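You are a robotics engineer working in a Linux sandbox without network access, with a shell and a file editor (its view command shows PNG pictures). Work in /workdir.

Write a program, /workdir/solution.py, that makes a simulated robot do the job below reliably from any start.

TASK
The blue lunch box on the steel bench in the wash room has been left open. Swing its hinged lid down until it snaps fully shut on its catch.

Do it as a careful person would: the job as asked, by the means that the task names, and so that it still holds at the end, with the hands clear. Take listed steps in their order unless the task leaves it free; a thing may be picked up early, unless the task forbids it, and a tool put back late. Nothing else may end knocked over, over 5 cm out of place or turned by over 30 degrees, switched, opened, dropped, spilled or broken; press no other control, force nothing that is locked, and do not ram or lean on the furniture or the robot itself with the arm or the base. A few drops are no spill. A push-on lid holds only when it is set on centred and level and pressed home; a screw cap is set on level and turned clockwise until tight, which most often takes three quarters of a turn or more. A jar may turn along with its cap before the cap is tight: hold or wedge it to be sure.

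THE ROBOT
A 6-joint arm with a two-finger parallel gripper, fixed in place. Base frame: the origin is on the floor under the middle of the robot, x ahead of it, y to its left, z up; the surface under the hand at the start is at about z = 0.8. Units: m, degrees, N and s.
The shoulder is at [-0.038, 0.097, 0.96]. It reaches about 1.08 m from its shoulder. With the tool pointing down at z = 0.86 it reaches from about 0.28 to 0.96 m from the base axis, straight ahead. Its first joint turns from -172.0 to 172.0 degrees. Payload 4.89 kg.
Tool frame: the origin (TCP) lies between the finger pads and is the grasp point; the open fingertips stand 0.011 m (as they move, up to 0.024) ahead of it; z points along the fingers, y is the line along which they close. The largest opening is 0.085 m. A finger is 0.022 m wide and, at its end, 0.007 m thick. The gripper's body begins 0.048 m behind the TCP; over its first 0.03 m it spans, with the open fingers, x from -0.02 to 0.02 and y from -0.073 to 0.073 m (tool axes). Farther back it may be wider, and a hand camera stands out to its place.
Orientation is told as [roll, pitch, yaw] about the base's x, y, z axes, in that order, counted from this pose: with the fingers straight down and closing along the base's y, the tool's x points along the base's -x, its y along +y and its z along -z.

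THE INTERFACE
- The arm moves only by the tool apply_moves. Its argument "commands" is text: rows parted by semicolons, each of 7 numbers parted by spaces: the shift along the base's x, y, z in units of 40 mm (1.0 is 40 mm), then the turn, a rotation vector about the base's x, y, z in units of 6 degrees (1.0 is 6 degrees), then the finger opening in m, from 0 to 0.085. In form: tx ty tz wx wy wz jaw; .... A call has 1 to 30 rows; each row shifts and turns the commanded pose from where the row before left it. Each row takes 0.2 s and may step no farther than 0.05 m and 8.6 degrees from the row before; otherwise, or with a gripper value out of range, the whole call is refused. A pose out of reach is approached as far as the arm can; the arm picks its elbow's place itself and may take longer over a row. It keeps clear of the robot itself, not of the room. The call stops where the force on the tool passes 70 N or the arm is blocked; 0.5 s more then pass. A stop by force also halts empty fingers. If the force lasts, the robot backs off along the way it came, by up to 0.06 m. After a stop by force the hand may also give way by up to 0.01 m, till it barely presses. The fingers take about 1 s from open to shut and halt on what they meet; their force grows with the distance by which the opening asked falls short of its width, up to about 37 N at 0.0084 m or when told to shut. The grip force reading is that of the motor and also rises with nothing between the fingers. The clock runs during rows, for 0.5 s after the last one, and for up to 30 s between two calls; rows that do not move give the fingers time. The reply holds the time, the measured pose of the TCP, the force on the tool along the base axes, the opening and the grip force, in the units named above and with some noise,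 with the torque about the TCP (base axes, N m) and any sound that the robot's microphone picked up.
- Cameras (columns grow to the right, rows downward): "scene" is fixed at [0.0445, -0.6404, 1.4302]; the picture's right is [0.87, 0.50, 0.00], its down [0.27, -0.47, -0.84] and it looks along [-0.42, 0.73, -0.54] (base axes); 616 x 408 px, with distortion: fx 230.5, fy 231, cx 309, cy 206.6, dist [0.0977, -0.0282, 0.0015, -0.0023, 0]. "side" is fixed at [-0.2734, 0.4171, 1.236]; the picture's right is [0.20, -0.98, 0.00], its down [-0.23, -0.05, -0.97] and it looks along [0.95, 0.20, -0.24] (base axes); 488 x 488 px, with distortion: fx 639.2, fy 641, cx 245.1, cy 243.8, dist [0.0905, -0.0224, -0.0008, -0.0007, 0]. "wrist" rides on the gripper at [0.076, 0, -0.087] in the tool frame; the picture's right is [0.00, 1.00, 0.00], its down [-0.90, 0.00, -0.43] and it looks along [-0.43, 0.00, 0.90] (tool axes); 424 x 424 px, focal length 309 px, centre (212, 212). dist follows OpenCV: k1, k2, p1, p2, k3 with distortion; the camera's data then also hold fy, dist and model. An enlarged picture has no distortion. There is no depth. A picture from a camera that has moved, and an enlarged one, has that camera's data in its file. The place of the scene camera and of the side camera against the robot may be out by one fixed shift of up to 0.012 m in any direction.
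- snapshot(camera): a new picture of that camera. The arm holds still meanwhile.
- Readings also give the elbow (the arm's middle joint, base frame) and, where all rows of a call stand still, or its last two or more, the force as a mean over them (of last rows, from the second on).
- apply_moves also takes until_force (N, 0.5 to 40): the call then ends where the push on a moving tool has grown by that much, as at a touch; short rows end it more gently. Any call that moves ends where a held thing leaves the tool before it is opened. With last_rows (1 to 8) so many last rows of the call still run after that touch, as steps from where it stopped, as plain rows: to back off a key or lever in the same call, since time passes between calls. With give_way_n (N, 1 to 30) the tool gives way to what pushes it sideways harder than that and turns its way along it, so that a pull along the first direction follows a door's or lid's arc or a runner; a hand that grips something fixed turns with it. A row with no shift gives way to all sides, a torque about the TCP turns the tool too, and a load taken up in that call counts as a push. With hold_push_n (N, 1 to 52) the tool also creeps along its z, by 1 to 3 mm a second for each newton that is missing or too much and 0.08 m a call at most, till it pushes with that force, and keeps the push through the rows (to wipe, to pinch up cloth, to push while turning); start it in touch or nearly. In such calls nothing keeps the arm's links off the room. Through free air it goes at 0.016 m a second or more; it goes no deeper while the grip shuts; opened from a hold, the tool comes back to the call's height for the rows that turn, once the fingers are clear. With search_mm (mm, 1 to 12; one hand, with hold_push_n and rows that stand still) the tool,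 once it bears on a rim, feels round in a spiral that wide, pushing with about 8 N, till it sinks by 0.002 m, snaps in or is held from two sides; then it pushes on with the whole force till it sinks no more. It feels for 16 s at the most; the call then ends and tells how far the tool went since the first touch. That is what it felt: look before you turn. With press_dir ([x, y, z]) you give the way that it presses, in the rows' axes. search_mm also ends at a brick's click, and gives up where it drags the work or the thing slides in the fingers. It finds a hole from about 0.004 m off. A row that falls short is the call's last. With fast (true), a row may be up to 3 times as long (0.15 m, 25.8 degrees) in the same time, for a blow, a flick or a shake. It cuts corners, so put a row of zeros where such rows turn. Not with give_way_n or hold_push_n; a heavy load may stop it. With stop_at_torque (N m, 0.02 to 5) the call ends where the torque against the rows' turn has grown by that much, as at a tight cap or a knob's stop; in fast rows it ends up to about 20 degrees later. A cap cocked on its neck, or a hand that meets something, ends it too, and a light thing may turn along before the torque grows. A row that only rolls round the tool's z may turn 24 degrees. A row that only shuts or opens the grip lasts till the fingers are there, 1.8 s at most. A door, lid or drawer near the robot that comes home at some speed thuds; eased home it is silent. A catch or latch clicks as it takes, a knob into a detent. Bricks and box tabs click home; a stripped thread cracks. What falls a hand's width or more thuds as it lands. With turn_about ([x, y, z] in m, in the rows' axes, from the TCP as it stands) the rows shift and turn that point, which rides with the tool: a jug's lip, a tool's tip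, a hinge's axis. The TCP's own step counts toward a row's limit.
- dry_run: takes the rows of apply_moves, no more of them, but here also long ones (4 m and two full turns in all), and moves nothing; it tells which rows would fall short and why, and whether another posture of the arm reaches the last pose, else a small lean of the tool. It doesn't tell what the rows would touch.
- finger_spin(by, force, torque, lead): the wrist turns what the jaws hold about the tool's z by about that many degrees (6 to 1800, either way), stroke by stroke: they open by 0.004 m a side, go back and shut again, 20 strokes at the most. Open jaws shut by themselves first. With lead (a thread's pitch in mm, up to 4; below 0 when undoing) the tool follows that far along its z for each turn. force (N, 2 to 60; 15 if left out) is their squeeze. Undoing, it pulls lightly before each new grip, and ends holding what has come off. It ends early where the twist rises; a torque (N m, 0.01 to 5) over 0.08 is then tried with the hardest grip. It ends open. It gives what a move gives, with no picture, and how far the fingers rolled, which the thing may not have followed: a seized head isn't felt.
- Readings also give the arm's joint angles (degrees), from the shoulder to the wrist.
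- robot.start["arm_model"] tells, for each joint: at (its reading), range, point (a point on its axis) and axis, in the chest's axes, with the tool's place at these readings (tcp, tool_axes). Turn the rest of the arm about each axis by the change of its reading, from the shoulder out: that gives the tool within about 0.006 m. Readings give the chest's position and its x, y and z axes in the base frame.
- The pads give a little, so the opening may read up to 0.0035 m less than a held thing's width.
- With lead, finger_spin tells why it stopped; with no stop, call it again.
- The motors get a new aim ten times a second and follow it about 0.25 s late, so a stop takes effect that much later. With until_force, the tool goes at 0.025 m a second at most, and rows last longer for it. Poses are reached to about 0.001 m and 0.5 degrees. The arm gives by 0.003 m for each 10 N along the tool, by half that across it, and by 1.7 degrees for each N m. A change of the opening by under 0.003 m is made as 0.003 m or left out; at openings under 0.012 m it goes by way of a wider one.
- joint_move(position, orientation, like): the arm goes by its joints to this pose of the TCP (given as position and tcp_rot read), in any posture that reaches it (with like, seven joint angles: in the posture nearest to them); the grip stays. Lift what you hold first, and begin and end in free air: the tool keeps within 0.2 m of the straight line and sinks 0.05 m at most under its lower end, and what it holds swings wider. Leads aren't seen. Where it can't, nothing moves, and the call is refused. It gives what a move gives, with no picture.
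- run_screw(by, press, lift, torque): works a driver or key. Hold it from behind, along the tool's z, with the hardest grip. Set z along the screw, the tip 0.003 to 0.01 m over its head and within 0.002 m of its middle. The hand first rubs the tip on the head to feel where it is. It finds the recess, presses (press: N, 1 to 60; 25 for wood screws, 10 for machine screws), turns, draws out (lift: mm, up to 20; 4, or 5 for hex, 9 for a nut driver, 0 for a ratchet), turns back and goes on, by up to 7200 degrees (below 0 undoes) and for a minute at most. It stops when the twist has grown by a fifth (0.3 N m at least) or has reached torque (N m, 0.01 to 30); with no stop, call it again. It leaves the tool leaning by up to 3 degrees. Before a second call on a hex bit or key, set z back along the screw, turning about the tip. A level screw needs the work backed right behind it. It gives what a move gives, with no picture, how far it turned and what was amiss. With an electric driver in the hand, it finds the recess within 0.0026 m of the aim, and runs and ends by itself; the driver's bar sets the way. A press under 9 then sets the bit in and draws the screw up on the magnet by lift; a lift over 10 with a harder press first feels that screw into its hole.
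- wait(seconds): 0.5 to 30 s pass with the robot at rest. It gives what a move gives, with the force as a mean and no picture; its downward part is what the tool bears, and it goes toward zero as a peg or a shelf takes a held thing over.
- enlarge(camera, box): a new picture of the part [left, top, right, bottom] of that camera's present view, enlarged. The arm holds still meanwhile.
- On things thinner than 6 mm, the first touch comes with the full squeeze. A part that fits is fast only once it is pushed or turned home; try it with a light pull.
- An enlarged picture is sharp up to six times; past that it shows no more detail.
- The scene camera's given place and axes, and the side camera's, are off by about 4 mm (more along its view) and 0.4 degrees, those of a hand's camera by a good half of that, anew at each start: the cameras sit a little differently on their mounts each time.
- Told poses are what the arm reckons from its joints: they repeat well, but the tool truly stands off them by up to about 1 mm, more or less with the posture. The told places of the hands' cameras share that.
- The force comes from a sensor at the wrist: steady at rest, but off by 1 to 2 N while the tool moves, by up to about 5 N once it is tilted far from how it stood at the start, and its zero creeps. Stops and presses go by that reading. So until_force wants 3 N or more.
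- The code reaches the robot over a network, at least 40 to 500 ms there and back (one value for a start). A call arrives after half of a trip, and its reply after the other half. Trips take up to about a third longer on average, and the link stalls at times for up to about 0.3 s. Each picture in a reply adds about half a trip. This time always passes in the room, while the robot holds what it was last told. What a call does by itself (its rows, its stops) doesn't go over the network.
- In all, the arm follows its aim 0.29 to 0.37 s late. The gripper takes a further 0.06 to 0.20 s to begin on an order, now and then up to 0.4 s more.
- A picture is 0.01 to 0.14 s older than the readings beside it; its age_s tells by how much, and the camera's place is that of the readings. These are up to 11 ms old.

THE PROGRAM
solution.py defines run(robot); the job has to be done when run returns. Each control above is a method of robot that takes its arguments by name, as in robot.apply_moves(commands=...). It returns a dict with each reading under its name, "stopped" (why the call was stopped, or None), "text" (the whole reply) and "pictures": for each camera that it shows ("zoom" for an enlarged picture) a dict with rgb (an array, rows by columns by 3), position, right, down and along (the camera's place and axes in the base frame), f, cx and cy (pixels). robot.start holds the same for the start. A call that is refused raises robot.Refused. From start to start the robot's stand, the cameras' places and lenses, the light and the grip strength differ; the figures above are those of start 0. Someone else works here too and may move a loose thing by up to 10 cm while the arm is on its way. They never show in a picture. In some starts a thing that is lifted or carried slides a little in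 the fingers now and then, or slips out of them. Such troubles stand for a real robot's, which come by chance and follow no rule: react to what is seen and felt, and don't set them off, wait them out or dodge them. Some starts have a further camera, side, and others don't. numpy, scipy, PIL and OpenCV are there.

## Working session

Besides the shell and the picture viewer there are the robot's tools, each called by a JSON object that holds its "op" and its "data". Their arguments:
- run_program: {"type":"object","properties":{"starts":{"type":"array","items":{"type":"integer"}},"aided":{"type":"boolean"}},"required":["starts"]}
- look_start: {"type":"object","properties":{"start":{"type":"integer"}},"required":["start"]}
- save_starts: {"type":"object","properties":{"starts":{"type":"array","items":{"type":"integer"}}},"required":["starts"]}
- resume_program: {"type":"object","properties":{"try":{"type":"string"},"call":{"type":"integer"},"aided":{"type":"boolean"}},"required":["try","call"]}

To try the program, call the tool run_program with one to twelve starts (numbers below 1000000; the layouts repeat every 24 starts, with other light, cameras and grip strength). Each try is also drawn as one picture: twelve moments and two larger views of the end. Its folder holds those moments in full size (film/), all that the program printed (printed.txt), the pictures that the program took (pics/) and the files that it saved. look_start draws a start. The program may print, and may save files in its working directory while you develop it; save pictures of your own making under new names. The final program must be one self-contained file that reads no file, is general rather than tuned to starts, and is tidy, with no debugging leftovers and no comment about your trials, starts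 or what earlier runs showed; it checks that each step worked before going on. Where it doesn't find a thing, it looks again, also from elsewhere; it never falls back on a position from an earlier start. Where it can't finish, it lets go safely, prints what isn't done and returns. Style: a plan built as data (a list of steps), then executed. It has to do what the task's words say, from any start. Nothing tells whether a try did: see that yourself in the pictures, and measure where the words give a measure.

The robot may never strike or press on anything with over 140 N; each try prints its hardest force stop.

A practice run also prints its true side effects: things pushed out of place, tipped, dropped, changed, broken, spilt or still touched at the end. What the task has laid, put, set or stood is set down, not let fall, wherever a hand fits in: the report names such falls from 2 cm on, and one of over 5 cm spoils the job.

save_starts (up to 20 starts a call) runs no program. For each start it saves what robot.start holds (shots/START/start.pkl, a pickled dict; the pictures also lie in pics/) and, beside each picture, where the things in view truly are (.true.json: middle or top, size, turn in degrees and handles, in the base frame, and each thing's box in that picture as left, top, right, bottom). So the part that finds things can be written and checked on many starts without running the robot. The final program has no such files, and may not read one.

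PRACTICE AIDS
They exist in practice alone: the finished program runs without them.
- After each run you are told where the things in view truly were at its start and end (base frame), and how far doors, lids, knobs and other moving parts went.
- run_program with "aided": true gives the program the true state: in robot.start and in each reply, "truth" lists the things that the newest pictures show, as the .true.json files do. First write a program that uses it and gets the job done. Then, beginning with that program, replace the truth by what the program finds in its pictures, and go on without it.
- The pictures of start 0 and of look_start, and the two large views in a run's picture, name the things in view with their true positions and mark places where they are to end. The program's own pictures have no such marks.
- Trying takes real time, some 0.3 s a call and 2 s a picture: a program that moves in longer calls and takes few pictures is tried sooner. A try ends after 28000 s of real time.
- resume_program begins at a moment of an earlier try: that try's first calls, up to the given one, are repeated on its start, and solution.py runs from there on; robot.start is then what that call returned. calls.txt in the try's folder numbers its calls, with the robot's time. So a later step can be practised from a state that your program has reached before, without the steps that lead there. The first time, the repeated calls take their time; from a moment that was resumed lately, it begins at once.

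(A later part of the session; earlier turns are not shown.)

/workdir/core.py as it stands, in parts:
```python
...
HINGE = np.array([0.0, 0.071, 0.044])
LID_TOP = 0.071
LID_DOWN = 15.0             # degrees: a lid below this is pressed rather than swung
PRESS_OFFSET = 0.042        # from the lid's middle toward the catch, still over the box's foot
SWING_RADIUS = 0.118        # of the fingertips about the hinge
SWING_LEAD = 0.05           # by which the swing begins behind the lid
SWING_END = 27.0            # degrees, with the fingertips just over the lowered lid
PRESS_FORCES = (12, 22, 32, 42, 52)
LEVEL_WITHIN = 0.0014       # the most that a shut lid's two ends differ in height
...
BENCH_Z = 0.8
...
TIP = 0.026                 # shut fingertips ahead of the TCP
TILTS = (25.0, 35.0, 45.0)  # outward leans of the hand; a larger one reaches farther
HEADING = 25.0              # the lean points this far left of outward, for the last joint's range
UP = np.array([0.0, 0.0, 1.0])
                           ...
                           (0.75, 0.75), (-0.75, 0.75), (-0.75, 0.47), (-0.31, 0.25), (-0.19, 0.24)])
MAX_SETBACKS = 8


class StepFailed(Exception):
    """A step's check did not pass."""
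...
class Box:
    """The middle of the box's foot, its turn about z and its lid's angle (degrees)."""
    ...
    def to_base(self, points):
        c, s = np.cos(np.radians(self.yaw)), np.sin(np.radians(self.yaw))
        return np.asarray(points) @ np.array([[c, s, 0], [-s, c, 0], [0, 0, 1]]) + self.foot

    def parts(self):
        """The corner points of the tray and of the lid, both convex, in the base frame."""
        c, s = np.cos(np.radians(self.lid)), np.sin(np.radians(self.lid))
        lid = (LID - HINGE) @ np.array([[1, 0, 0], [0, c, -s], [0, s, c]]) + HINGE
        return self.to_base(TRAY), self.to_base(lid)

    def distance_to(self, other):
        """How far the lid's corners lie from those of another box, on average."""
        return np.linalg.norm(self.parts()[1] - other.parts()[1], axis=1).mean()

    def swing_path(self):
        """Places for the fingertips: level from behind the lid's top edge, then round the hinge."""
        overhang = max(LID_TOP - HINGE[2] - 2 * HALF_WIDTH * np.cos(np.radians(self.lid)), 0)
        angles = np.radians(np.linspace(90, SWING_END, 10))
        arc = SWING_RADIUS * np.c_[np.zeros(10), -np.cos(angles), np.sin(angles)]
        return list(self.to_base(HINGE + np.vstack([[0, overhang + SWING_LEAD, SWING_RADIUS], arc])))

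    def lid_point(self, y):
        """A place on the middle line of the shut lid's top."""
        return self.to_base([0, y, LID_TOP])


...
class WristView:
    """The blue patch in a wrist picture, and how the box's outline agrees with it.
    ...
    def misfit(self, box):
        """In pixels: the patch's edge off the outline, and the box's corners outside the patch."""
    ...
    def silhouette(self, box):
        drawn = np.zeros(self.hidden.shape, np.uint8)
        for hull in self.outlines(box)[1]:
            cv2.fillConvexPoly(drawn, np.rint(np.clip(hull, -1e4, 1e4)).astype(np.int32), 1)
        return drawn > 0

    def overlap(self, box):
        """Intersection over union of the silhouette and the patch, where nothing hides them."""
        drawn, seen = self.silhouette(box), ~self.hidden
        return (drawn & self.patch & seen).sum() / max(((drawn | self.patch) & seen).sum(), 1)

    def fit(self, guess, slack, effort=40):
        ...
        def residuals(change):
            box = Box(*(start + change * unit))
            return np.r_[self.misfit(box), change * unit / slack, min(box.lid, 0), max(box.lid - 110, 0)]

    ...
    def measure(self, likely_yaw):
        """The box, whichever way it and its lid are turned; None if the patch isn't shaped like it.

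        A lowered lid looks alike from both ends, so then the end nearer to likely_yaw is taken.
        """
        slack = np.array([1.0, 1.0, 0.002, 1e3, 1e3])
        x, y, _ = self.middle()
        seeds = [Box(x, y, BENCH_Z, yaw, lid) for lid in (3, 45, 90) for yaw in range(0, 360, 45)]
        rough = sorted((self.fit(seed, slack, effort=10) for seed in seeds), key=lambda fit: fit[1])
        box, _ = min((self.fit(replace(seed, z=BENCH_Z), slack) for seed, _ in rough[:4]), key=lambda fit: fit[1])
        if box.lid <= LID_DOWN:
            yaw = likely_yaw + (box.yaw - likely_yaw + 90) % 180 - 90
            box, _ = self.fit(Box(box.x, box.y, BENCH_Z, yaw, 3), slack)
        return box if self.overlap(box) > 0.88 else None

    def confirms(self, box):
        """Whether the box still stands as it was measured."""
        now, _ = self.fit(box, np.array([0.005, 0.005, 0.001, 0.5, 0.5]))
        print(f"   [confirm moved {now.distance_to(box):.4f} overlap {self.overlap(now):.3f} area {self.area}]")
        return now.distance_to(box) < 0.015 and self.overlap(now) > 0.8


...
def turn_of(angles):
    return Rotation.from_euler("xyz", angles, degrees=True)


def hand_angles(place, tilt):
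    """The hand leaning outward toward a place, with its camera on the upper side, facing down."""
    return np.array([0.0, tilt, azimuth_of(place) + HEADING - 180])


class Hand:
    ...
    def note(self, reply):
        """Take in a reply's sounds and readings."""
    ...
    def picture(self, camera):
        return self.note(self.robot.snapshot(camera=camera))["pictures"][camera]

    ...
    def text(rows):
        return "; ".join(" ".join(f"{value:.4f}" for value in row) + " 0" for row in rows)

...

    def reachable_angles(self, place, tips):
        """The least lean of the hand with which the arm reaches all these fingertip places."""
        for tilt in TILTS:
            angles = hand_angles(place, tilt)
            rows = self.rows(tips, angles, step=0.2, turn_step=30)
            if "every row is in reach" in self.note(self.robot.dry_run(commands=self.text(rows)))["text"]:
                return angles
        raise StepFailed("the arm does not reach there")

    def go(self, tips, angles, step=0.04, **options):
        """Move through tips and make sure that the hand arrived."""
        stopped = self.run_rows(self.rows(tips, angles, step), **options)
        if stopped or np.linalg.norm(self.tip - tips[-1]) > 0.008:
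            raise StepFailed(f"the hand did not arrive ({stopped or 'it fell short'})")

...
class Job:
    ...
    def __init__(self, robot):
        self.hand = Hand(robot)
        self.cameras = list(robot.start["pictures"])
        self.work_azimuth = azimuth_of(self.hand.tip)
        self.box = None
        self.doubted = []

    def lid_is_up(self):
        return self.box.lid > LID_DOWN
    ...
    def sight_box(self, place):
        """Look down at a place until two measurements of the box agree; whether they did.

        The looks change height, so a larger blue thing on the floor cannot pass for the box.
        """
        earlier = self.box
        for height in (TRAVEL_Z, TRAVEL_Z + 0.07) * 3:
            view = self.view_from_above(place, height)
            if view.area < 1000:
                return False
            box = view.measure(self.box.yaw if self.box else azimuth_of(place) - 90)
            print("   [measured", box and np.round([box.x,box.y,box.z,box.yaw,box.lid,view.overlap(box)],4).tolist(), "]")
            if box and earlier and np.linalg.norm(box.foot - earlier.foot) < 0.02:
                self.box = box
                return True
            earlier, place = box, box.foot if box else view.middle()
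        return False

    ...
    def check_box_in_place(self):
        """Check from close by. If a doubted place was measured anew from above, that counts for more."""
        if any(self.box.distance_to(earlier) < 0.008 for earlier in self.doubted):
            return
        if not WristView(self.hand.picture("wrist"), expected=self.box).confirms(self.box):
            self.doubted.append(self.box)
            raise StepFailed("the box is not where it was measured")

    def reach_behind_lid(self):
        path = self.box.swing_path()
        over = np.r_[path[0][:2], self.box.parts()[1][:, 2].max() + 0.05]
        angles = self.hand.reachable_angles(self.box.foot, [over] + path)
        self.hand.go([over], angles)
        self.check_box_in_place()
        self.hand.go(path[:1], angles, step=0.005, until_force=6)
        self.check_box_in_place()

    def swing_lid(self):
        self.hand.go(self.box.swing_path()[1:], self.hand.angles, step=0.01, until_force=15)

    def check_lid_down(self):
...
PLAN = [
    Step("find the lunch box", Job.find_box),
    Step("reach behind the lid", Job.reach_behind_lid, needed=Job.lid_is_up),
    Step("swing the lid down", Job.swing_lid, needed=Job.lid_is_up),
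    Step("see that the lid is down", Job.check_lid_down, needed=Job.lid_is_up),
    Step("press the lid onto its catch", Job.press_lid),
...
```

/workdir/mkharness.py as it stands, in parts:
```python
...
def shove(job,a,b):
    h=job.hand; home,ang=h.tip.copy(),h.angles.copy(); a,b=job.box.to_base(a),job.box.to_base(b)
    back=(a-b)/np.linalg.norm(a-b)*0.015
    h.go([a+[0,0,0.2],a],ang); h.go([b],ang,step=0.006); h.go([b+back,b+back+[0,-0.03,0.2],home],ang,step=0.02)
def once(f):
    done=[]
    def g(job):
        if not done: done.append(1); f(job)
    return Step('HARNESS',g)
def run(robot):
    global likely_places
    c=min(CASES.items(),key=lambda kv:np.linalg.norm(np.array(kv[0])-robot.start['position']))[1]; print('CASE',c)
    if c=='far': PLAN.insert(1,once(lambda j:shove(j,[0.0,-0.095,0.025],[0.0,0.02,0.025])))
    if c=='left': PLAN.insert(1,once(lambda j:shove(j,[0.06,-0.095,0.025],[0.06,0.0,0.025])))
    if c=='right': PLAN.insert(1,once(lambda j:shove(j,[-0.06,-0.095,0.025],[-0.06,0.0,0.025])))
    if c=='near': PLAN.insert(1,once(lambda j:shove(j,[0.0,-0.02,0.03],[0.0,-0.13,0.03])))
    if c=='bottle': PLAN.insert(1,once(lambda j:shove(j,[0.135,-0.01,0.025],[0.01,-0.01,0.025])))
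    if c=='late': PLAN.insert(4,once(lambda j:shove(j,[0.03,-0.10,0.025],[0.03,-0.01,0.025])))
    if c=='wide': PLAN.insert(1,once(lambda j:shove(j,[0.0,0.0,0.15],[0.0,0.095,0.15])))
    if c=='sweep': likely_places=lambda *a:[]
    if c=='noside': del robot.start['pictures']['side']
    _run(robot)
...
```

```bash
cd /workdir && cp core.py tmp/core_v1.py && python3 - <<'EOF'
s=open('core.py').read()
def rep(a,b):
    global s
    assert s.count(a)==1,(s.count(a),a)
    s=s.replace(a,b)
rep('''SWING_RADIUS = 0.118        # of the fingertips about the hinge
SWING_LEAD = 0.05           # by which the swing begins behind the lid
SWING_END = 27.0            # degrees, with the fingertips just over the lowered lid
''','''SWING_LEAD = 0.04           # by which the swing begins behind the lid
SWING_END = 22.0            # degrees, with the fingertips just over the lowered lid
SWING_CONTACT = 0.028       # from the fingertips up to where the lid's edge touches the fingers
''')
rep('''LID_DOWN = 15.0 ''','''EDGE_RADIUS = 0.138         # of the lid's outer front edge about the hinge
EDGE_ANGLE = 10.5           # degrees, of that edge over the hinge with the lid shut
LID_WIDEST = 115.0          # degrees
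LID_DOWN = 15.0 ''')
rep('''TILTS = (25.0, 35.0, 45.0)  # outward leans of the hand; a larger one reaches farther
''','''FINGER_WIDTH = 0.022
TILTS = (25.0, 35.0, 45.0)  # outward leans of the hand; a larger one reaches farther
# For the swing, by growing reach: the lean, and how far toward its nearer end the lid is pushed.
SWING_POSTURES = ((25.0, 0.0), (35.0, 0.0), (35.0, 0.065), (45.0, 0.065))
''')
a=s.index('    def swing_path(self):'); b=s.index('    def lid_point')
s=s[:a]+'''    def swing_path(self, fingers, inward):
        """Places for the tips of fingers that point this way and lead the lid's edge along its arc.

        The edge does not have to slide on the fingers, so an overhanging lid cannot wedge under them.
        """
        along, across, _ = self.to_base(np.eye(3)) - self.foot
        lean = np.arctan2(fingers @ across, -fingers[2])
        beside_edge = (SWING_CONTACT * np.array([np.sin(lean), -np.cos(lean)])
                       + FINGER_WIDTH / 2 * np.array([np.cos(lean), np.sin(lean)]))
        angles = np.radians(EDGE_ANGLE + np.linspace(max(self.lid, 2 * SWING_END), SWING_END, 10))
        arc = EDGE_RADIUS * np.c_[-np.cos(angles), np.sin(angles)] + beside_edge
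        start = arc[0] + SWING_LEAD * np.array([np.sin(angles[0]), np.cos(angles[0])])
        x = -np.copysign(inward, along @ self.foot)
        return [self.to_base(HINGE + (x, y, z)) for y, z in (start, *arc)]

'''+s[b:]
rep('''            return np.r_[self.misfit(box), change * unit / slack, min(box.lid, 0), max(box.lid - 110, 0)]''',
    '''            return np.r_[self.misfit(box), change * unit / slack, box.lid - np.clip(box.lid, 0, LID_WIDEST)]''')
rep('''        return box if self.overlap(box) > 0.88 else None
''','''        plausible = abs(box.z - BENCH_Z) < 0.04 and box.lid < LID_WIDEST
        return box if plausible and self.overlap(box) > 0.88 else None
''')
rep('''    def confirms(self, box):
        """Whether the box still stands as it was measured."""
''','''    def contradicts(self, box):
        """Whether this view shows that the box no longer stands as it was measured."""
        if (self.silhouette(box) & ~self.hidden).sum() < 3000:
            return False
''')
rep('''        return now.distance_to(box) < 0.015 and self.overlap(now) > 0.8''','''        return now.distance_to(box) > 0.015 or self.overlap(now) < 0.8''')
rep('''        if not WristView(self.hand.picture("wrist"), expected=self.box).confirms(self.box):''',
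    '''        if WristView(self.hand.picture("wrist"), expected=self.box).contradicts(self.box):''')
rep('''    def reachable_angles(self, place, tips):
        """The least lean of the hand with which the arm reaches all these fingertip places."""
        for tilt in TILTS:
            angles = hand_angles(place, tilt)
            rows = self.rows(tips, angles, step=0.2, turn_step=30)
            if "every row is in reach" in self.note(self.robot.dry_run(commands=self.text(rows)))["text"]:
                return angles
''','''    def reaches(self, tips, angles):
        rows = self.rows(tips, angles, step=0.2, turn_step=30)
        return "every row is in reach" in self.note(self.robot.dry_run(commands=self.text(rows)))["text"]

    def reachable_angles(self, place, tips):
        """The least lean of the hand with which the arm reaches all these fingertip places."""
        for tilt in TILTS:
            if self.reaches(tips, hand_angles(place, tilt)):
                return hand_angles(place, tilt)
''')
rep('''        self.box = None
        self.doubted = []
''','''        self.box = None
        self.arc = []
        self.doubted = []
''')
rep('''    def reach_behind_lid(self):
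        path = self.box.swing_path()
        over = np.r_[path[0][:2], self.box.parts()[1][:, 2].max() + 0.05]
        angles = self.hand.reachable_angles(self.box.foot, [over] + path)
        self.hand.go([over], angles)
        self.check_box_in_place()
        self.hand.go(path[:1], angles, step=0.005, until_force=6)
        self.check_box_in_place()

    def swing_lid(self):
        self.hand.go(self.box.swing_path()[1:], self.hand.angles, step=0.01, until_force=15)
''','''    def plan_swing(self):
        """The hand's angles and the fingertips' way, from over the lid, in a posture within reach."""
        for tilt, inward in SWING_POSTURES:
            angles = hand_angles(self.box.foot, tilt)
            path = self.box.swing_path(turn_of(angles).apply(-UP), inward)
            path.insert(0, np.r_[path[0][:2], max(path[0][2], self.box.parts()[1][:, 2].max()) + 0.05])
            if self.hand.reaches(path, angles):
                print("   [posture", tilt, inward, "]")
                return angles, path
        raise StepFailed("the arm does not reach behind the lid")

    def reach_behind_lid(self):
        angles, (over, behind, *self.arc) = self.plan_swing()
        self.hand.go([over], angles)
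        self.check_box_in_place()
        self.hand.go([behind], angles, step=0.005, until_force=6)
        self.check_box_in_place()

    def swing_lid(self):
        self.hand.go(self.arc, self.hand.angles, step=0.01, until_force=15)
''')
open('core.py','w').write(s)
h=open('mkharness.py').read()
h=h.replace("    global likely_places\n","    global likely_places, SWING_POSTURES, TILTS\n")
h=h.replace("    if c=='sweep'","    if c=='t45': SWING_POSTURES=SWING_POSTURES[3:]; TILTS=(45.,)\n    if c=='t35': SWING_POSTURES=SWING_POSTURES[1:]; TILTS=(35.,)\n    if c=='wide45': SWING_POSTURES=SWING_POSTURES[3:]; PLAN.insert(1,once(lambda j:shove(j,[0.0,0.0,0.15],[0.0,0.095,0.15])))\n    if c=='sweep'")
open('mkharness.py','w').write(h)
EOF
python3 - <<'EOF'
import sys; sys.path.insert(0,'/workdir')
import core,numpy as np
np.set_printoptions(precision=3,suppress=True)
for lid,t in ((75,25),(105,35),(20,25)):
    b=core.Box(0.43,0.73,0.8,0,lid); a=core.hand_angles(b.foot,t)
    print(lid,t); print(np.array(b.swing_path(core.turn_of(a).apply(-core.UP),0.065))-b.to_base(core.HINGE))
EOF
python3 mkharness.py 15=far 16=left 17=right 18=t45 19=bottle 20=t35 21=wide45 22=plain
```

```text
75 25
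[[-0.065  0.051  0.12 ]
 [-0.065  0.011  0.117]
 [-0.065 -0.003  0.115]
 [-0.065 -0.017  0.112]
 [-0.065 -0.03   0.107]
 [-0.065 -0.043  0.101]
 [-0.065 -0.055  0.094]
 [-0.065 -0.067  0.085]
 [-0.065 -0.077  0.076]
 [-0.065 -0.086  0.065]
 [-0.065 -0.095  0.053]]
105 35
[[-0.065  0.121  0.091]
 [-0.065  0.084  0.108]
 [-0.065  0.064  0.116]
 [-0.065  0.042  0.12 ]
 [-0.065  0.02   0.121]
 [-0.065 -0.002  0.119]
 [-0.065 -0.024  0.112]
 [-0.065 -0.044  0.103]
 [-0.065 -0.062  0.09 ]
 [-0.065 -0.078  0.075]
 [-0.065 -0.091  0.057]]
20 25
[[-0.065 -0.026  0.115]
 [-0.065 -0.058  0.092]
 [-0.065 -0.063  0.088]
 [-0.065 -0.068  0.084]
 [-0.065 -0.072  0.08 ]
 [-0.065 -0.076  0.076]
 [-0.065 -0.08   0.072]
 [-0.065 -0.084  0.068]
 [-0.065 -0.088  0.063]
 [-0.065 -0.091  0.058]
 [-0.065 -0.095  0.053]]
```

{"op": "run_program", "data": {"starts": [15,16,17,18,19,20,21,22], "aided": true}}

```text
start 15: the program ran to its end; ended at 59 s after 68 calls; force stops 0; side effects: locker lunch box was pushed out of place; picture: runs/012_start15/film.png
truly, at the start (base frame, m): lunch box lid middle [0.43, 0.804, 0.921], turned to 75.0 degrees (shut 0.0, open 105.0); flour scoop middle [-0.03, 0.59, 0.821], turned 0.0 degrees
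truly, at the end (base frame, m): lunch box lid middle [0.438, 0.938, 0.91], turned to 105.0 degrees (shut 0.0, open 105.0); lunch box middle [0.432, 0.826, 0.821], turned -3.0 degrees; spray bottle trigger middle [0.163, 0.95, 1.025], turned to -0.0 degrees (shut 0.0, open 20.0); spray bottle middle [0.2, 0.95, 0.935], turned 0.0 degrees
truly, parts that move: lunch box lid turns from 0 (shut) to 105 (open) degrees: 75 at the start, 75 to 105 on the way, 105 at the end; spray bottle trigger turns from 0 (shut) to 20 (open) degrees: -0 at the start, -0 to -0 on the way, -0 at the end
CASE far
   [measured [0.4275, 0.735, 0.805, 0.1403, 73.0196, 0.9702] ]
   [measured [0.4279, 0.7315, 0.802, 0.2187, 75.3228, 0.9606] ]
Done: find the lunch box.
Done: HARNESS.
   [posture 25.0 0.0 ]
   [confirm moved 0.1313 overlap 0.971 area 40559]
Failed to reach behind the lid: the box is not where it was measured.
   [measured [0.4296, 0.8242, 0.8071, 357.1375, 90.7542, 0.9577] ]
   [measured [0.43, 0.827, 0.8058, -2.7139, 102.8276, 0.9686] ]
Done: find the lunch box.
Done: HARNESS.
Failed to reach behind the lid: the arm does not reach behind the lid.
   [measured [0.4303, 0.8267, 0.8043, 357.2843, 101.2947, 0.9734] ]
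Done: find the lunch box.
Done: HARNESS.
Failed to reach behind the lid: the arm does not reach behind the lid.
   [measured [0.4301, 0.8265, 0.8044, -2.7501, 101.171, 0.9724] ]
Done: find the lunch box.
Done: HARNESS.
Failed to reach behind the lid: the arm does not reach behind the lid.
   [measured [0.43, 0.8266, 0.8044, 357.2785, 101.3764, 0.975] ]
Done: find the lunch box.
Done: HARNESS.
Failed to reach behind the lid: the arm does not reach behind the lid.
   [measured [0.4301, 0.8265, 0.8053, -2.7473, 101.5442, 0.9711] ]
Done: find the lunch box.
Done: HARNESS.
Failed to reach behind the lid: the arm does not reach behind the lid.
   [measured [0.4302, 0.8265, 0.8047, -2.6898, 101.2658, 0.9722] ]
Done: find the lunch box.
Done: HARNESS.
Failed to reach behind the lid: the arm does not reach behind the lid.
   [measured [0.43, 0.8266, 0.8044, 357.297, 101.3313, 0.9728] ]
Done: find the lunch box.
Done: HARNESS.
Failed to reach behind the lid: the arm does not reach behind the lid.
Not done: reach behind the lid; swing the lid down; see that the lid is down; press the lid onto its catch; feel that the catch holds; draw back and see that the box is shut.

start 16: the program ran to its end; ended at 81 s after 54 calls; force stops 0; side effects: locker lunch box was pushed out of place; picture: runs/012_start16/film.png
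truly, at the start (base frame, m): lunch box lid middle [0.43, 0.804, 0.921], turned to 75.0 degrees (shut 0.0, open 105.0)
truly, at the end (base frame, m): lunch box lid middle [0.426, 0.785, 0.867], turned to -0.0 degrees (shut 0.0, open 105.0); lunch box middle [0.425, 0.788, 0.822], turned 16.0 degrees; spray bottle trigger middle [0.163, 0.95, 1.025], turned to -0.0 degrees (shut 0.0, open 20.0); spray bottle middle [0.2, 0.95, 0.935], turned 0.0 degrees
truly, parts that move: lunch box lid turns from 0 (shut) to 105 (open) degrees: 75 at the start, -0 to 105 on the way, -0 at the end; spray bottle trigger turns from 0 (shut) to 20 (open) degrees: -0 at the start, -0 to -0 on the way, -0 at the end
CASE left
   [measured [0.4299, 0.7274, 0.8056, 360.0891, 75.3644, 0.9779] ]
   [measured [0.4307, 0.7273, 0.8049, 360.0276, 75.3816, 0.968] ]
Done: find the lunch box.
Done: HARNESS.
   [posture 25.0 0.0 ]
   [confirm moved 0.1224 overlap 0.883 area 28462]
Failed to reach behind the lid: the box is not where it was measured.
   [measured [0.4255, 0.7837, 0.8079, 16.0503, 98.8846, 0.9646] ]
   [measured [0.4253, 0.7862, 0.8073, 16.1037, 103.9639, 0.9688] ]
Done: find the lunch box.
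Done: HARNESS.
   [posture 35.0 0.0 ]
Done: reach behind the lid.
Done: swing the lid down.
   [measured [0.4243, 0.7848, 0.8061, 16.3595, 2.4375, 0.9748] ]
Done: see that the lid is down.
   [confirm moved 0.0017 overlap 0.993 area 77485]
   [push 12 0.882 [ 0.  -1.1 11.2] False ]
   [push 22 0.8794 [-0.4 -2.5 18. ] False ]
   [push 32 0.8774 [-2.  -5.7 30.1] True ]
Done: press the lid onto its catch.
   [slope 0.0002 ]
Done: feel that the catch holds.
   [measured [0.4251, 0.7851, 0.806, 16.3647, -0.2179, 0.9753] ]
Done: draw back and see that the box is shut.
The lunch box is shut on its catch and the hand is clear.

start 17: the program ran to its end; ended at 100 s after 55 calls; force stops 0; side effects: locker lunch box was pushed out of place; picture: runs/012_start17/film.png
truly, at the start (base frame, m): lunch box lid middle [0.43, 0.804, 0.921], turned to 75.0 degrees (shut 0.0, open 105.0); flour scoop middle [-0.03, 0.59, 0.821], turned 0.0 degrees; tongs middle [0.056, 0.765, 0.815], turned 0.0 degrees; hand towel middle [-0.33, 0.631, 0.803], its own corners [[-0.406, 0.519, 0.801], [-0.4, 0.518, 0.803], [-0.402, 0.527, 0.805], [-0.404, 0.528, 0.807]], 27% lying open; spray bottle trigger middle [0.163, 0.95, 1.025], turned to -0.0 degrees (shut 0.0, open 20.0)
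truly, at the end (base frame, m): lunch box lid middle [0.435, 0.786, 0.867], turned to -0.0 degrees (shut 0.0, open 105.0); lunch box middle [0.436, 0.789, 0.822], turned -16.0 degrees; spray bottle trigger middle [0.163, 0.95, 1.025], turned to -0.0 degrees (shut 0.0, open 20.0); spray bottle middle [0.2, 0.95, 0.935], turned 0.0 degrees
truly, parts that move: lunch box lid turns from 0 (shut) to 105 (open) degrees: 75 at the start, -0 to 105 on the way, -0 at the end; spray bottle trigger turns from 0 (shut) to 20 (open) degrees: -0 at the start, -0 to -0 on the way, -0 at the end
CASE right
   [measured [0.4301, 0.7268, 0.8038, 360.2876, 75.6198, 0.9782] ]
   [measured [0.4298, 0.7273, 0.8028, 0.2544, 75.5293, 0.9612] ]
Done: find the lunch box.
Done: HARNESS.
   [posture 25.0 0.0 ]
   [confirm moved 0.1462 overlap 0.490 area 28960]
Failed to reach behind the lid: the box is not where it was measured.
   [measured [0.4341, 0.7835, 0.806, 344.0181, 99.847, 0.9615] ]
   [measured [0.4346, 0.7852, 0.8072, 344.0247, 103.6964, 0.9681] ]
Done: find the lunch box.
Done: HARNESS.
   [posture 45.0 0.065 ]
Done: reach behind the lid.
Done: swing the lid down.
   [measured [0.4343, 0.7849, 0.8062, 344.2135, 0.9349, 0.977] ]
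Done: see that the lid is down.
   [confirm moved 0.0022 overlap 0.995 area 85445]
   [push 12 0.8813 [-0.4 -0.5 10.5] False ]
   [push 22 0.877 [-1.6 -5.6 17.5] True ]
Done: press the lid onto its catch.
   [slope 0.0002 ]
Done: feel that the catch holds.
   [measured [0.4347, 0.7854, 0.8048, 344.3568, -0.4153, 0.973] ]
Done: draw back and see that the box is shut.
The lunch box is shut on its catch and the hand is clear.

start 18: the program ran to its end; ended at 58 s after 37 calls; force stops 0; side effects: none; picture: runs/012_start18/film.png
truly, at the start (base frame, m): lunch box lid middle [0.43, 0.804, 0.921], turned to 75.0 degrees (shut 0.0, open 105.0)
truly, at the end (base frame, m): lunch box lid middle [0.43, 0.728, 0.867], turned to -0.0 degrees (shut 0.0, open 105.0); lunch box middle [0.43, 0.73, 0.822], turned 0.0 degrees; spray bottle trigger middle [0.163, 0.95, 1.025], turned to -0.0 degrees (shut 0.0, open 20.0)
truly, parts that move: lunch box lid turns from 0 (shut) to 105 (open) degrees: 75 at the start, -0 to 75 on the way, -0 at the end; spray bottle trigger turns from 0 (shut) to 20 (open) degrees: -0 at the start, -0 to -0 on the way, -0 at the end
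CASE t45
   [measured [0.4297, 0.728, 0.8036, 359.9486, 74.7671, 0.9679] ]
   [measured [0.4299, 0.7289, 0.8029, -0.1074, 74.9625, 0.9627] ]
Done: find the lunch box.
   [posture 45.0 0.065 ]
Done: reach behind the lid.
Done: swing the lid down.
   [measured [0.4303, 0.7288, 0.804, -0.0653, 1.0071, 0.9778] ]
Done: see that the lid is down.
   [confirm moved 0.0023 overlap 0.992 area 62154]
   [push 12 0.8839 [-0.2 -3.8 11.8] False ]
   [push 22 0.8798 [-3.1 -5.2 18.4] True ]
Done: press the lid onto its catch.
   [slope 0.0001 ]
Done: feel that the catch holds.
   [measured [0.4304, 0.7294, 0.803, 0.0467, -0.6362, 0.9789] ]
Done: draw back and see that the box is shut.
The lunch box is shut on its catch and the hand is clear.

start 19: the program ran to its end; ended at 91 s after 52 calls; force stops 0; side effects: locker lunch box was pushed out of place; picture: runs/012_start19/film.png
truly, at the start (base frame, m): lunch box lid middle [0.43, 0.804, 0.921], turned to 75.0 degrees (shut 0.0, open 105.0)
truly, at the end (base frame, m): lunch box lid middle [0.329, 0.761, 0.867], turned to -0.0 degrees (shut 0.0, open 105.0); lunch box middle [0.33, 0.764, 0.822], turned -20.0 degrees; spray bottle trigger middle [0.163, 0.95, 1.025], turned to -0.0 degrees (shut 0.0, open 20.0); spray bottle middle [0.2, 0.95, 0.935], turned 0.0 degrees; tongs middle [0.056, 0.765, 0.815], turned 0.0 degrees
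truly, parts that move: lunch box lid turns from 0 (shut) to 105 (open) degrees: 75 at the start, -0 to 105 on the way, -0 at the end; spray bottle trigger turns from 0 (shut) to 20 (open) degrees: -0 at the start, -0 to -0 on the way, -0 at the end
CASE bottle
   [measured [0.4303, 0.7329, 0.8057, 359.7996, 75.043, 0.9737] ]
   [measured [0.4295, 0.7328, 0.8052, -0.2145, 75.2681, 0.9653] ]
Done: find the lunch box.
Done: HARNESS.
   [posture 25.0 0.0 ]
   [confirm moved 0.0974 overlap 0.964 area 15424]
Failed to reach behind the lid: the box is not where it was measured.
   [measured [0.3303, 0.7644, 0.8084, -19.8898, 102.8571, 0.9692] ]
   [measured [0.3282, 0.7653, 0.8087, -19.9538, 103.8302, 0.9682] ]
Done: find the lunch box.
Done: HARNESS.
   [posture 35.0 0.0 ]
Done: reach behind the lid.
Done: swing the lid down.
   [measured [0.3282, 0.7649, 0.8089, -20.2099, 0.4315, 0.9761] ]
Done: see that the lid is down.
   [confirm moved 0.0022 overlap 0.996 area 79043]
   [push 12 0.8811 [-4.4 -2.2 11.5] False ]
   [push 22 0.877 [-4.9 -5.8 19.3] True ]
Done: press the lid onto its catch.
   [slope 0.0002 ]
Done: feel that the catch holds.
   [measured [0.329, 0.7658, 0.8075, -20.088, -1.0789, 0.974] ]
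Done: draw back and see that the box is shut.
The lunch box is shut on its catch and the hand is clear.

start 20: the program ran to its end; ended at 87 s after 46 calls; force stops 0; side effects: none; picture: runs/012_start20/film.png
truly, at the start (base frame, m): lunch box lid middle [0.43, 0.804, 0.921], turned to 75.0 degrees (shut 0.0, open 105.0); flour scoop middle [-0.03, 0.59, 0.821], turned 0.0 degrees
truly, at the end (base frame, m): lunch box lid middle [0.43, 0.727, 0.867], turned to -0.0 degrees (shut 0.0, open 105.0); lunch box middle [0.43, 0.73, 0.822], turned 0.0 degrees; spray bottle trigger middle [0.163, 0.95, 1.025], turned to -0.0 degrees (shut 0.0, open 20.0)
truly, parts that move: lunch box lid turns from 0 (shut) to 105 (open) degrees: 75 at the start, -0 to 75 on the way, -0 at the end; spray bottle trigger turns from 0 (shut) to 20 (open) degrees: -0 at the start, -0 to -0 on the way, -0 at the end
CASE t35
   [measured [0.4314, 0.7617, 0.8238, 0.0811, 56.7855, 0.8906] ]
   [measured [0.4318, 0.7303, 0.8086, -0.0848, 75.4816, 0.9646] ]
   [measured [0.431, 0.7623, 0.8226, 360.0838, 56.7458, 0.8882] ]
   [measured [0.4317, 0.7305, 0.8084, 359.939, 75.5485, 0.9626] ]
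   [measured [0.4319, 0.7294, 0.8092, 359.9844, 75.0115, 0.9782] ]
Done: find the lunch box.
   [posture 35.0 0.0 ]
Done: reach behind the lid.
Done: swing the lid down.
   [measured [0.4316, 0.7307, 0.8106, 359.8857, 1.0704, 0.9887] ]
Done: see that the lid is down.
   [confirm moved 0.0022 overlap 0.992 area 72830]
   [push 12 0.8833 [-1.3 -3.5 12.6] False ]
   [push 22 0.8792 [-2.  -6.6 17.3] True ]
Done: press the lid onto its catch.
   [slope 0.0001 ]
Done: feel that the catch holds.
   [measured [0.4317, 0.7308, 0.8091, 359.9871, -0.5103, 0.9924] ]
Done: draw back and see that the box is shut.
The lunch box is shut on its catch and the hand is clear.

start 21: the program ran to its end; ended at 85 s after 51 calls; force stops 0; side effects: none; picture: runs/012_start21/film.png
truly, at the start (base frame, m): lunch box lid middle [0.43, 0.804, 0.921], turned to 75.0 degrees (shut 0.0, open 105.0)
truly, at the end (base frame, m): lunch box lid middle [0.43, 0.728, 0.867], turned to -0.0 degrees (shut 0.0, open 105.0); lunch box middle [0.43, 0.731, 0.822], turned 0.0 degrees; spray bottle trigger middle [0.163, 0.95, 1.025], turned to -0.0 degrees (shut 0.0, open 20.0)
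truly, parts that move: lunch box lid turns from 0 (shut) to 105 (open) degrees: 75 at the start, -0 to 105 on the way, -0 at the end; spray bottle trigger turns from 0 (shut) to 20 (open) degrees: -0 at the start, -0 to -0 on the way, -0 at the end
CASE wide45
   [measured [0.4296, 0.7306, 0.8082, 359.9028, 75.1403, 0.9708] ]
   [measured [0.4292, 0.7307, 0.8081, -0.0934, 75.2884, 0.965] ]
Done: find the lunch box.
Done: HARNESS.
   [posture 45.0 0.065 ]
Done: reach behind the lid.
Failed to swing the lid down: the hand did not arrive (stopped in row 6: the force on the tool changed by as much as was asked; the commanded pose now lies on the row's line, as far along as the tool got).
   [measured [0.4294, 0.7297, 0.8093, 0.0743, 102.1364, 0.9728] ]
Done: find the lunch box.
Done: HARNESS.
   [posture 45.0 0.065 ]
Done: reach behind the lid.
Done: swing the lid down.
   [measured [0.4295, 0.7303, 0.8106, 0.2771, -0.103, 0.9756] ]
Done: see that the lid is down.
   [confirm moved 0.0032 overlap 0.993 area 88147]
   [push 12 0.8796 [ 1.7 -3.7  9.1] False ]
   [push 22 0.8768 [ 1.4 -3.5 20.8] True ]
Done: press the lid onto its catch.
   [slope -0.0 ]
Done: feel that the catch holds.
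   [measured [0.4298, 0.731, 0.809, 0.232, -1.0235, 0.9727] ]
Done: draw back and see that the box is shut.
The lunch box is shut on its catch and the hand is clear.

start 22: the program ran to its end; ended at 59 s after 37 calls; force stops 0; side effects: none; picture: runs/012_start22/film.png
truly, at the start (base frame, m): lunch box lid middle [0.43, 0.804, 0.921], turned to 75.0 degrees (shut 0.0, open 105.0)
truly, at the end (base frame, m): lunch box lid middle [0.43, 0.728, 0.867], turned to -0.0 degrees (shut 0.0, open 105.0); lunch box middle [0.43, 0.731, 0.822], turned 0.0 degrees; spray bottle trigger middle [0.163, 0.95, 1.025], turned to -0.0 degrees (shut 0.0, open 20.0)
truly, parts that move: lunch box lid turns from 0 (shut) to 105 (open) degrees: 75 at the start, -0 to 75 on the way, -0 at the end; spray bottle trigger turns from 0 (shut) to 20 (open) degrees: -0 at the start, -0 to -0 on the way, -0 at the end
CASE plain
   [measured [0.4301, 0.7297, 0.8046, 0.5929, 74.9721, 0.9726] ]
   [measured [0.4297, 0.7304, 0.8045, 0.509, 75.211, 0.966] ]
Done: find the lunch box.
   [posture 25.0 0.0 ]
   [confirm moved 0.0026 overlap 0.969 area 3640]
   [confirm moved 0.0019 overlap 0.970 area 4377]
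Done: reach behind the lid.
Done: swing the lid down.
   [measured [0.4294, 0.7296, 0.8056, 0.4516, 1.3244, 0.9728] ]
Done: see that the lid is down.
   [confirm moved 0.0011 overlap 0.995 area 85095]
   [push 12 0.881 [-1.3 -3.9 10.8] False ]
   [push 22 0.8771 [-1.2 -1.8 20.1] True ]
Done: press the lid onto its catch.
   [slope 0.0001 ]
Done: feel that the catch holds.
   [measured [0.4296, 0.7299, 0.805, 0.4999, -0.6364, 0.9743] ]
Done: draw back and see that the box is shut.
The lunch box is shut on its catch and the hand is clear.
```

```bash
cd /workdir && python3 - <<'EOF'
s=open('core.py').read()
a='''        if (self.silhouette(box) & ~self.hidden).sum() < 3000:
'''
assert a in s
s=s.replace(a,'''        if ((self.silhouette(box) | self.patch) & ~self.hidden).sum() < LEAST_PATCH:
''')
a='''            if view.area < 1000:
'''
assert a in s
s=s.replace(a,'''            if view.area < LEAST_PATCH:
''')
s=s.replace('''MAX_SETBACKS = 8
''','''LEAST_PATCH = 1200          # pixels; less of the box than this tells nothing
MAX_ATTEMPTS = 8
''').replace('MAX_SETBACKS','MAX_ATTEMPTS')
open('core.py','w').write(s)
open('solution.py','w').write(''.join(l for l in s.splitlines(True) if '"   [' not in l))
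EOF
python3 -m pyflakes solution.py 2>&1 | head; grep -n "print" solution.py; awk '{ if (length>115) print FILENAME": "FNR": "length }' solution.py; wc -l solution.py; sed -n 1,100p solution.py
```

```text
python3.13: No module named pyflakes
425:                print(f"Looking elsewhere: {trouble}.")
519:                print(f"Done: {step.name}.")
521:            print(f"Failed to {step.name}: {trouble}.")
531:            print("The lunch box is shut on its catch and the hand is clear.")
534:    print("Not done: " + "; ".join(step.name for step in left) + ".")
534 solution.py
"""Shut the blue lunch box: find it, swing its lid down, press it onto its catch, check it."""
from dataclasses import dataclass, replace
from typing import Callable

import cv2
import numpy as np
from scipy import ndimage
from scipy.optimize import least_squares
from scipy.spatial.transform import Rotation

# The lunch box in its own frame: x along the hinge, y from catch to hinge, z up from the bench.
HALF_LENGTH, HALF_WIDTH, CORNER = 0.103, 0.0675, 0.025
HINGE = np.array([0.0, 0.071, 0.044])
LID_TOP = 0.071
EDGE_RADIUS = 0.138         # of the lid's outer front edge about the hinge
EDGE_ANGLE = 10.5           # degrees, of that edge over the hinge with the lid shut
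LID_WIDEST = 115.0          # degrees
LID_DOWN = 15.0             # degrees: a lid below this is pressed rather than swung
PRESS_OFFSET = 0.042        # from the lid's middle toward the catch, still over the box's foot
SWING_LEAD = 0.04           # by which the swing begins behind the lid
SWING_END = 22.0            # degrees, with the fingertips just over the lowered lid
SWING_CONTACT = 0.028       # from the fingertips up to where the lid's edge touches the fingers
PRESS_FORCES = (12, 22, 32, 42, 52)
LEVEL_WITHIN = 0.0014       # the most that a shut lid's two ends differ in height

# The robot and its bench.
BENCH_Z = 0.8
TRAVEL_Z = 1.11             # fingertip height that clears what stands on the bench
TIP = 0.026                 # shut fingertips ahead of the TCP
FINGER_WIDTH = 0.022
TILTS = (25.0, 35.0, 45.0)  # outward leans of the hand; a larger one reaches farther
# For the swing, by growing reach: the lean, and how far toward its nearer end the lid is pushed.
SWING_POSTURES = ((25.0, 0.0), (35.0, 0.0), (35.0, 0.065), (45.0, 0.065))
HEADING = 25.0              # the lean points this far left of outward, for the last joint's range
UP = np.array([0.0, 0.0, 1.0])
# What the shut fingers hide from the wrist camera, in focal lengths from the picture's centre.
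FINGER_OUTLINE = np.array([(-0.17, 0.03), (0.17, 0.03), (0.19, 0.24), (0.31, 0.25), (0.75, 0.47),
                           (0.75, 0.75), (-0.75, 0.75), (-0.75, 0.47), (-0.31, 0.25), (-0.19, 0.24)])
LEAST_PATCH = 1200          # pixels; less of the box than this tells nothing
MAX_ATTEMPTS = 8


class StepFailed(Exception):
    """A step's check did not pass."""


# ---------------------------------------------------------------- the box's shape

def rounded_outline(inset, z):
    """The box's rounded rectangle at height z, drawn in by inset."""
    arc = np.radians(np.linspace(0, 90, 5))
    quarter = (np.array([HALF_LENGTH, HALF_WIDTH]) - CORNER
               + (CORNER - inset) * np.c_[np.cos(arc), np.sin(arc)])
    ring = np.vstack([quarter * signs for signs in ((1, 1), (-1, 1), (-1, -1), (1, -1))])
    return np.c_[ring, np.full(len(ring), z)]


TRAY = np.vstack([rounded_outline(0.007, 0.0), rounded_outline(0.0, 0.043)])
LID = np.vstack([rounded_outline(0.001, 0.044), rounded_outline(0.001, 0.065),
                 rounded_outline(0.005, LID_TOP)])


@dataclass(frozen=True)
class Box:
    """The middle of the box's foot, its turn about z and its lid's angle (degrees)."""
    x: float
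    y: float
    z: float
    yaw: float
    lid: float

    @property
    def foot(self):
        return np.array([self.x, self.y, self.z])

    def to_base(self, points):
        c, s = np.cos(np.radians(self.yaw)), np.sin(np.radians(self.yaw))
        return np.asarray(points) @ np.array([[c, s, 0], [-s, c, 0], [0, 0, 1]]) + self.foot

    def parts(self):
        """The corner points of the tray and of the lid, both convex, in the base frame."""
        c, s = np.cos(np.radians(self.lid)), np.sin(np.radians(self.lid))
        lid = (LID - HINGE) @ np.array([[1, 0, 0], [0, c, -s], [0, s, c]]) + HINGE
        return self.to_base(TRAY), self.to_base(lid)

    def distance_to(self, other):
        """How far the lid's corners lie from those of another box, on average."""
        return np.linalg.norm(self.parts()[1] - other.parts()[1], axis=1).mean()

    def swing_path(self, fingers, inward):
        """Places for the tips of fingers that point this way and lead the lid's edge along its arc.

        The edge does not have to slide on the fingers, so an overhanging lid cannot wedge under them.
        """
        along, across, _ = self.to_base(np.eye(3)) - self.foot
        lean = np.arctan2(fingers @ across, -fingers[2])
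        beside_edge = (SWING_CONTACT * np.array([np.sin(lean), -np.cos(lean)])
                       + FINGER_WIDTH / 2 * np.array([np.cos(lean), np.sin(lean)]))
        angles = np.radians(EDGE_ANGLE + np.linspace(max(self.lid, 2 * SWING_END), SWING_END, 10))
        arc = EDGE_RADIUS * np.c_[-np.cos(angles), np.sin(angles)] + beside_edge
```

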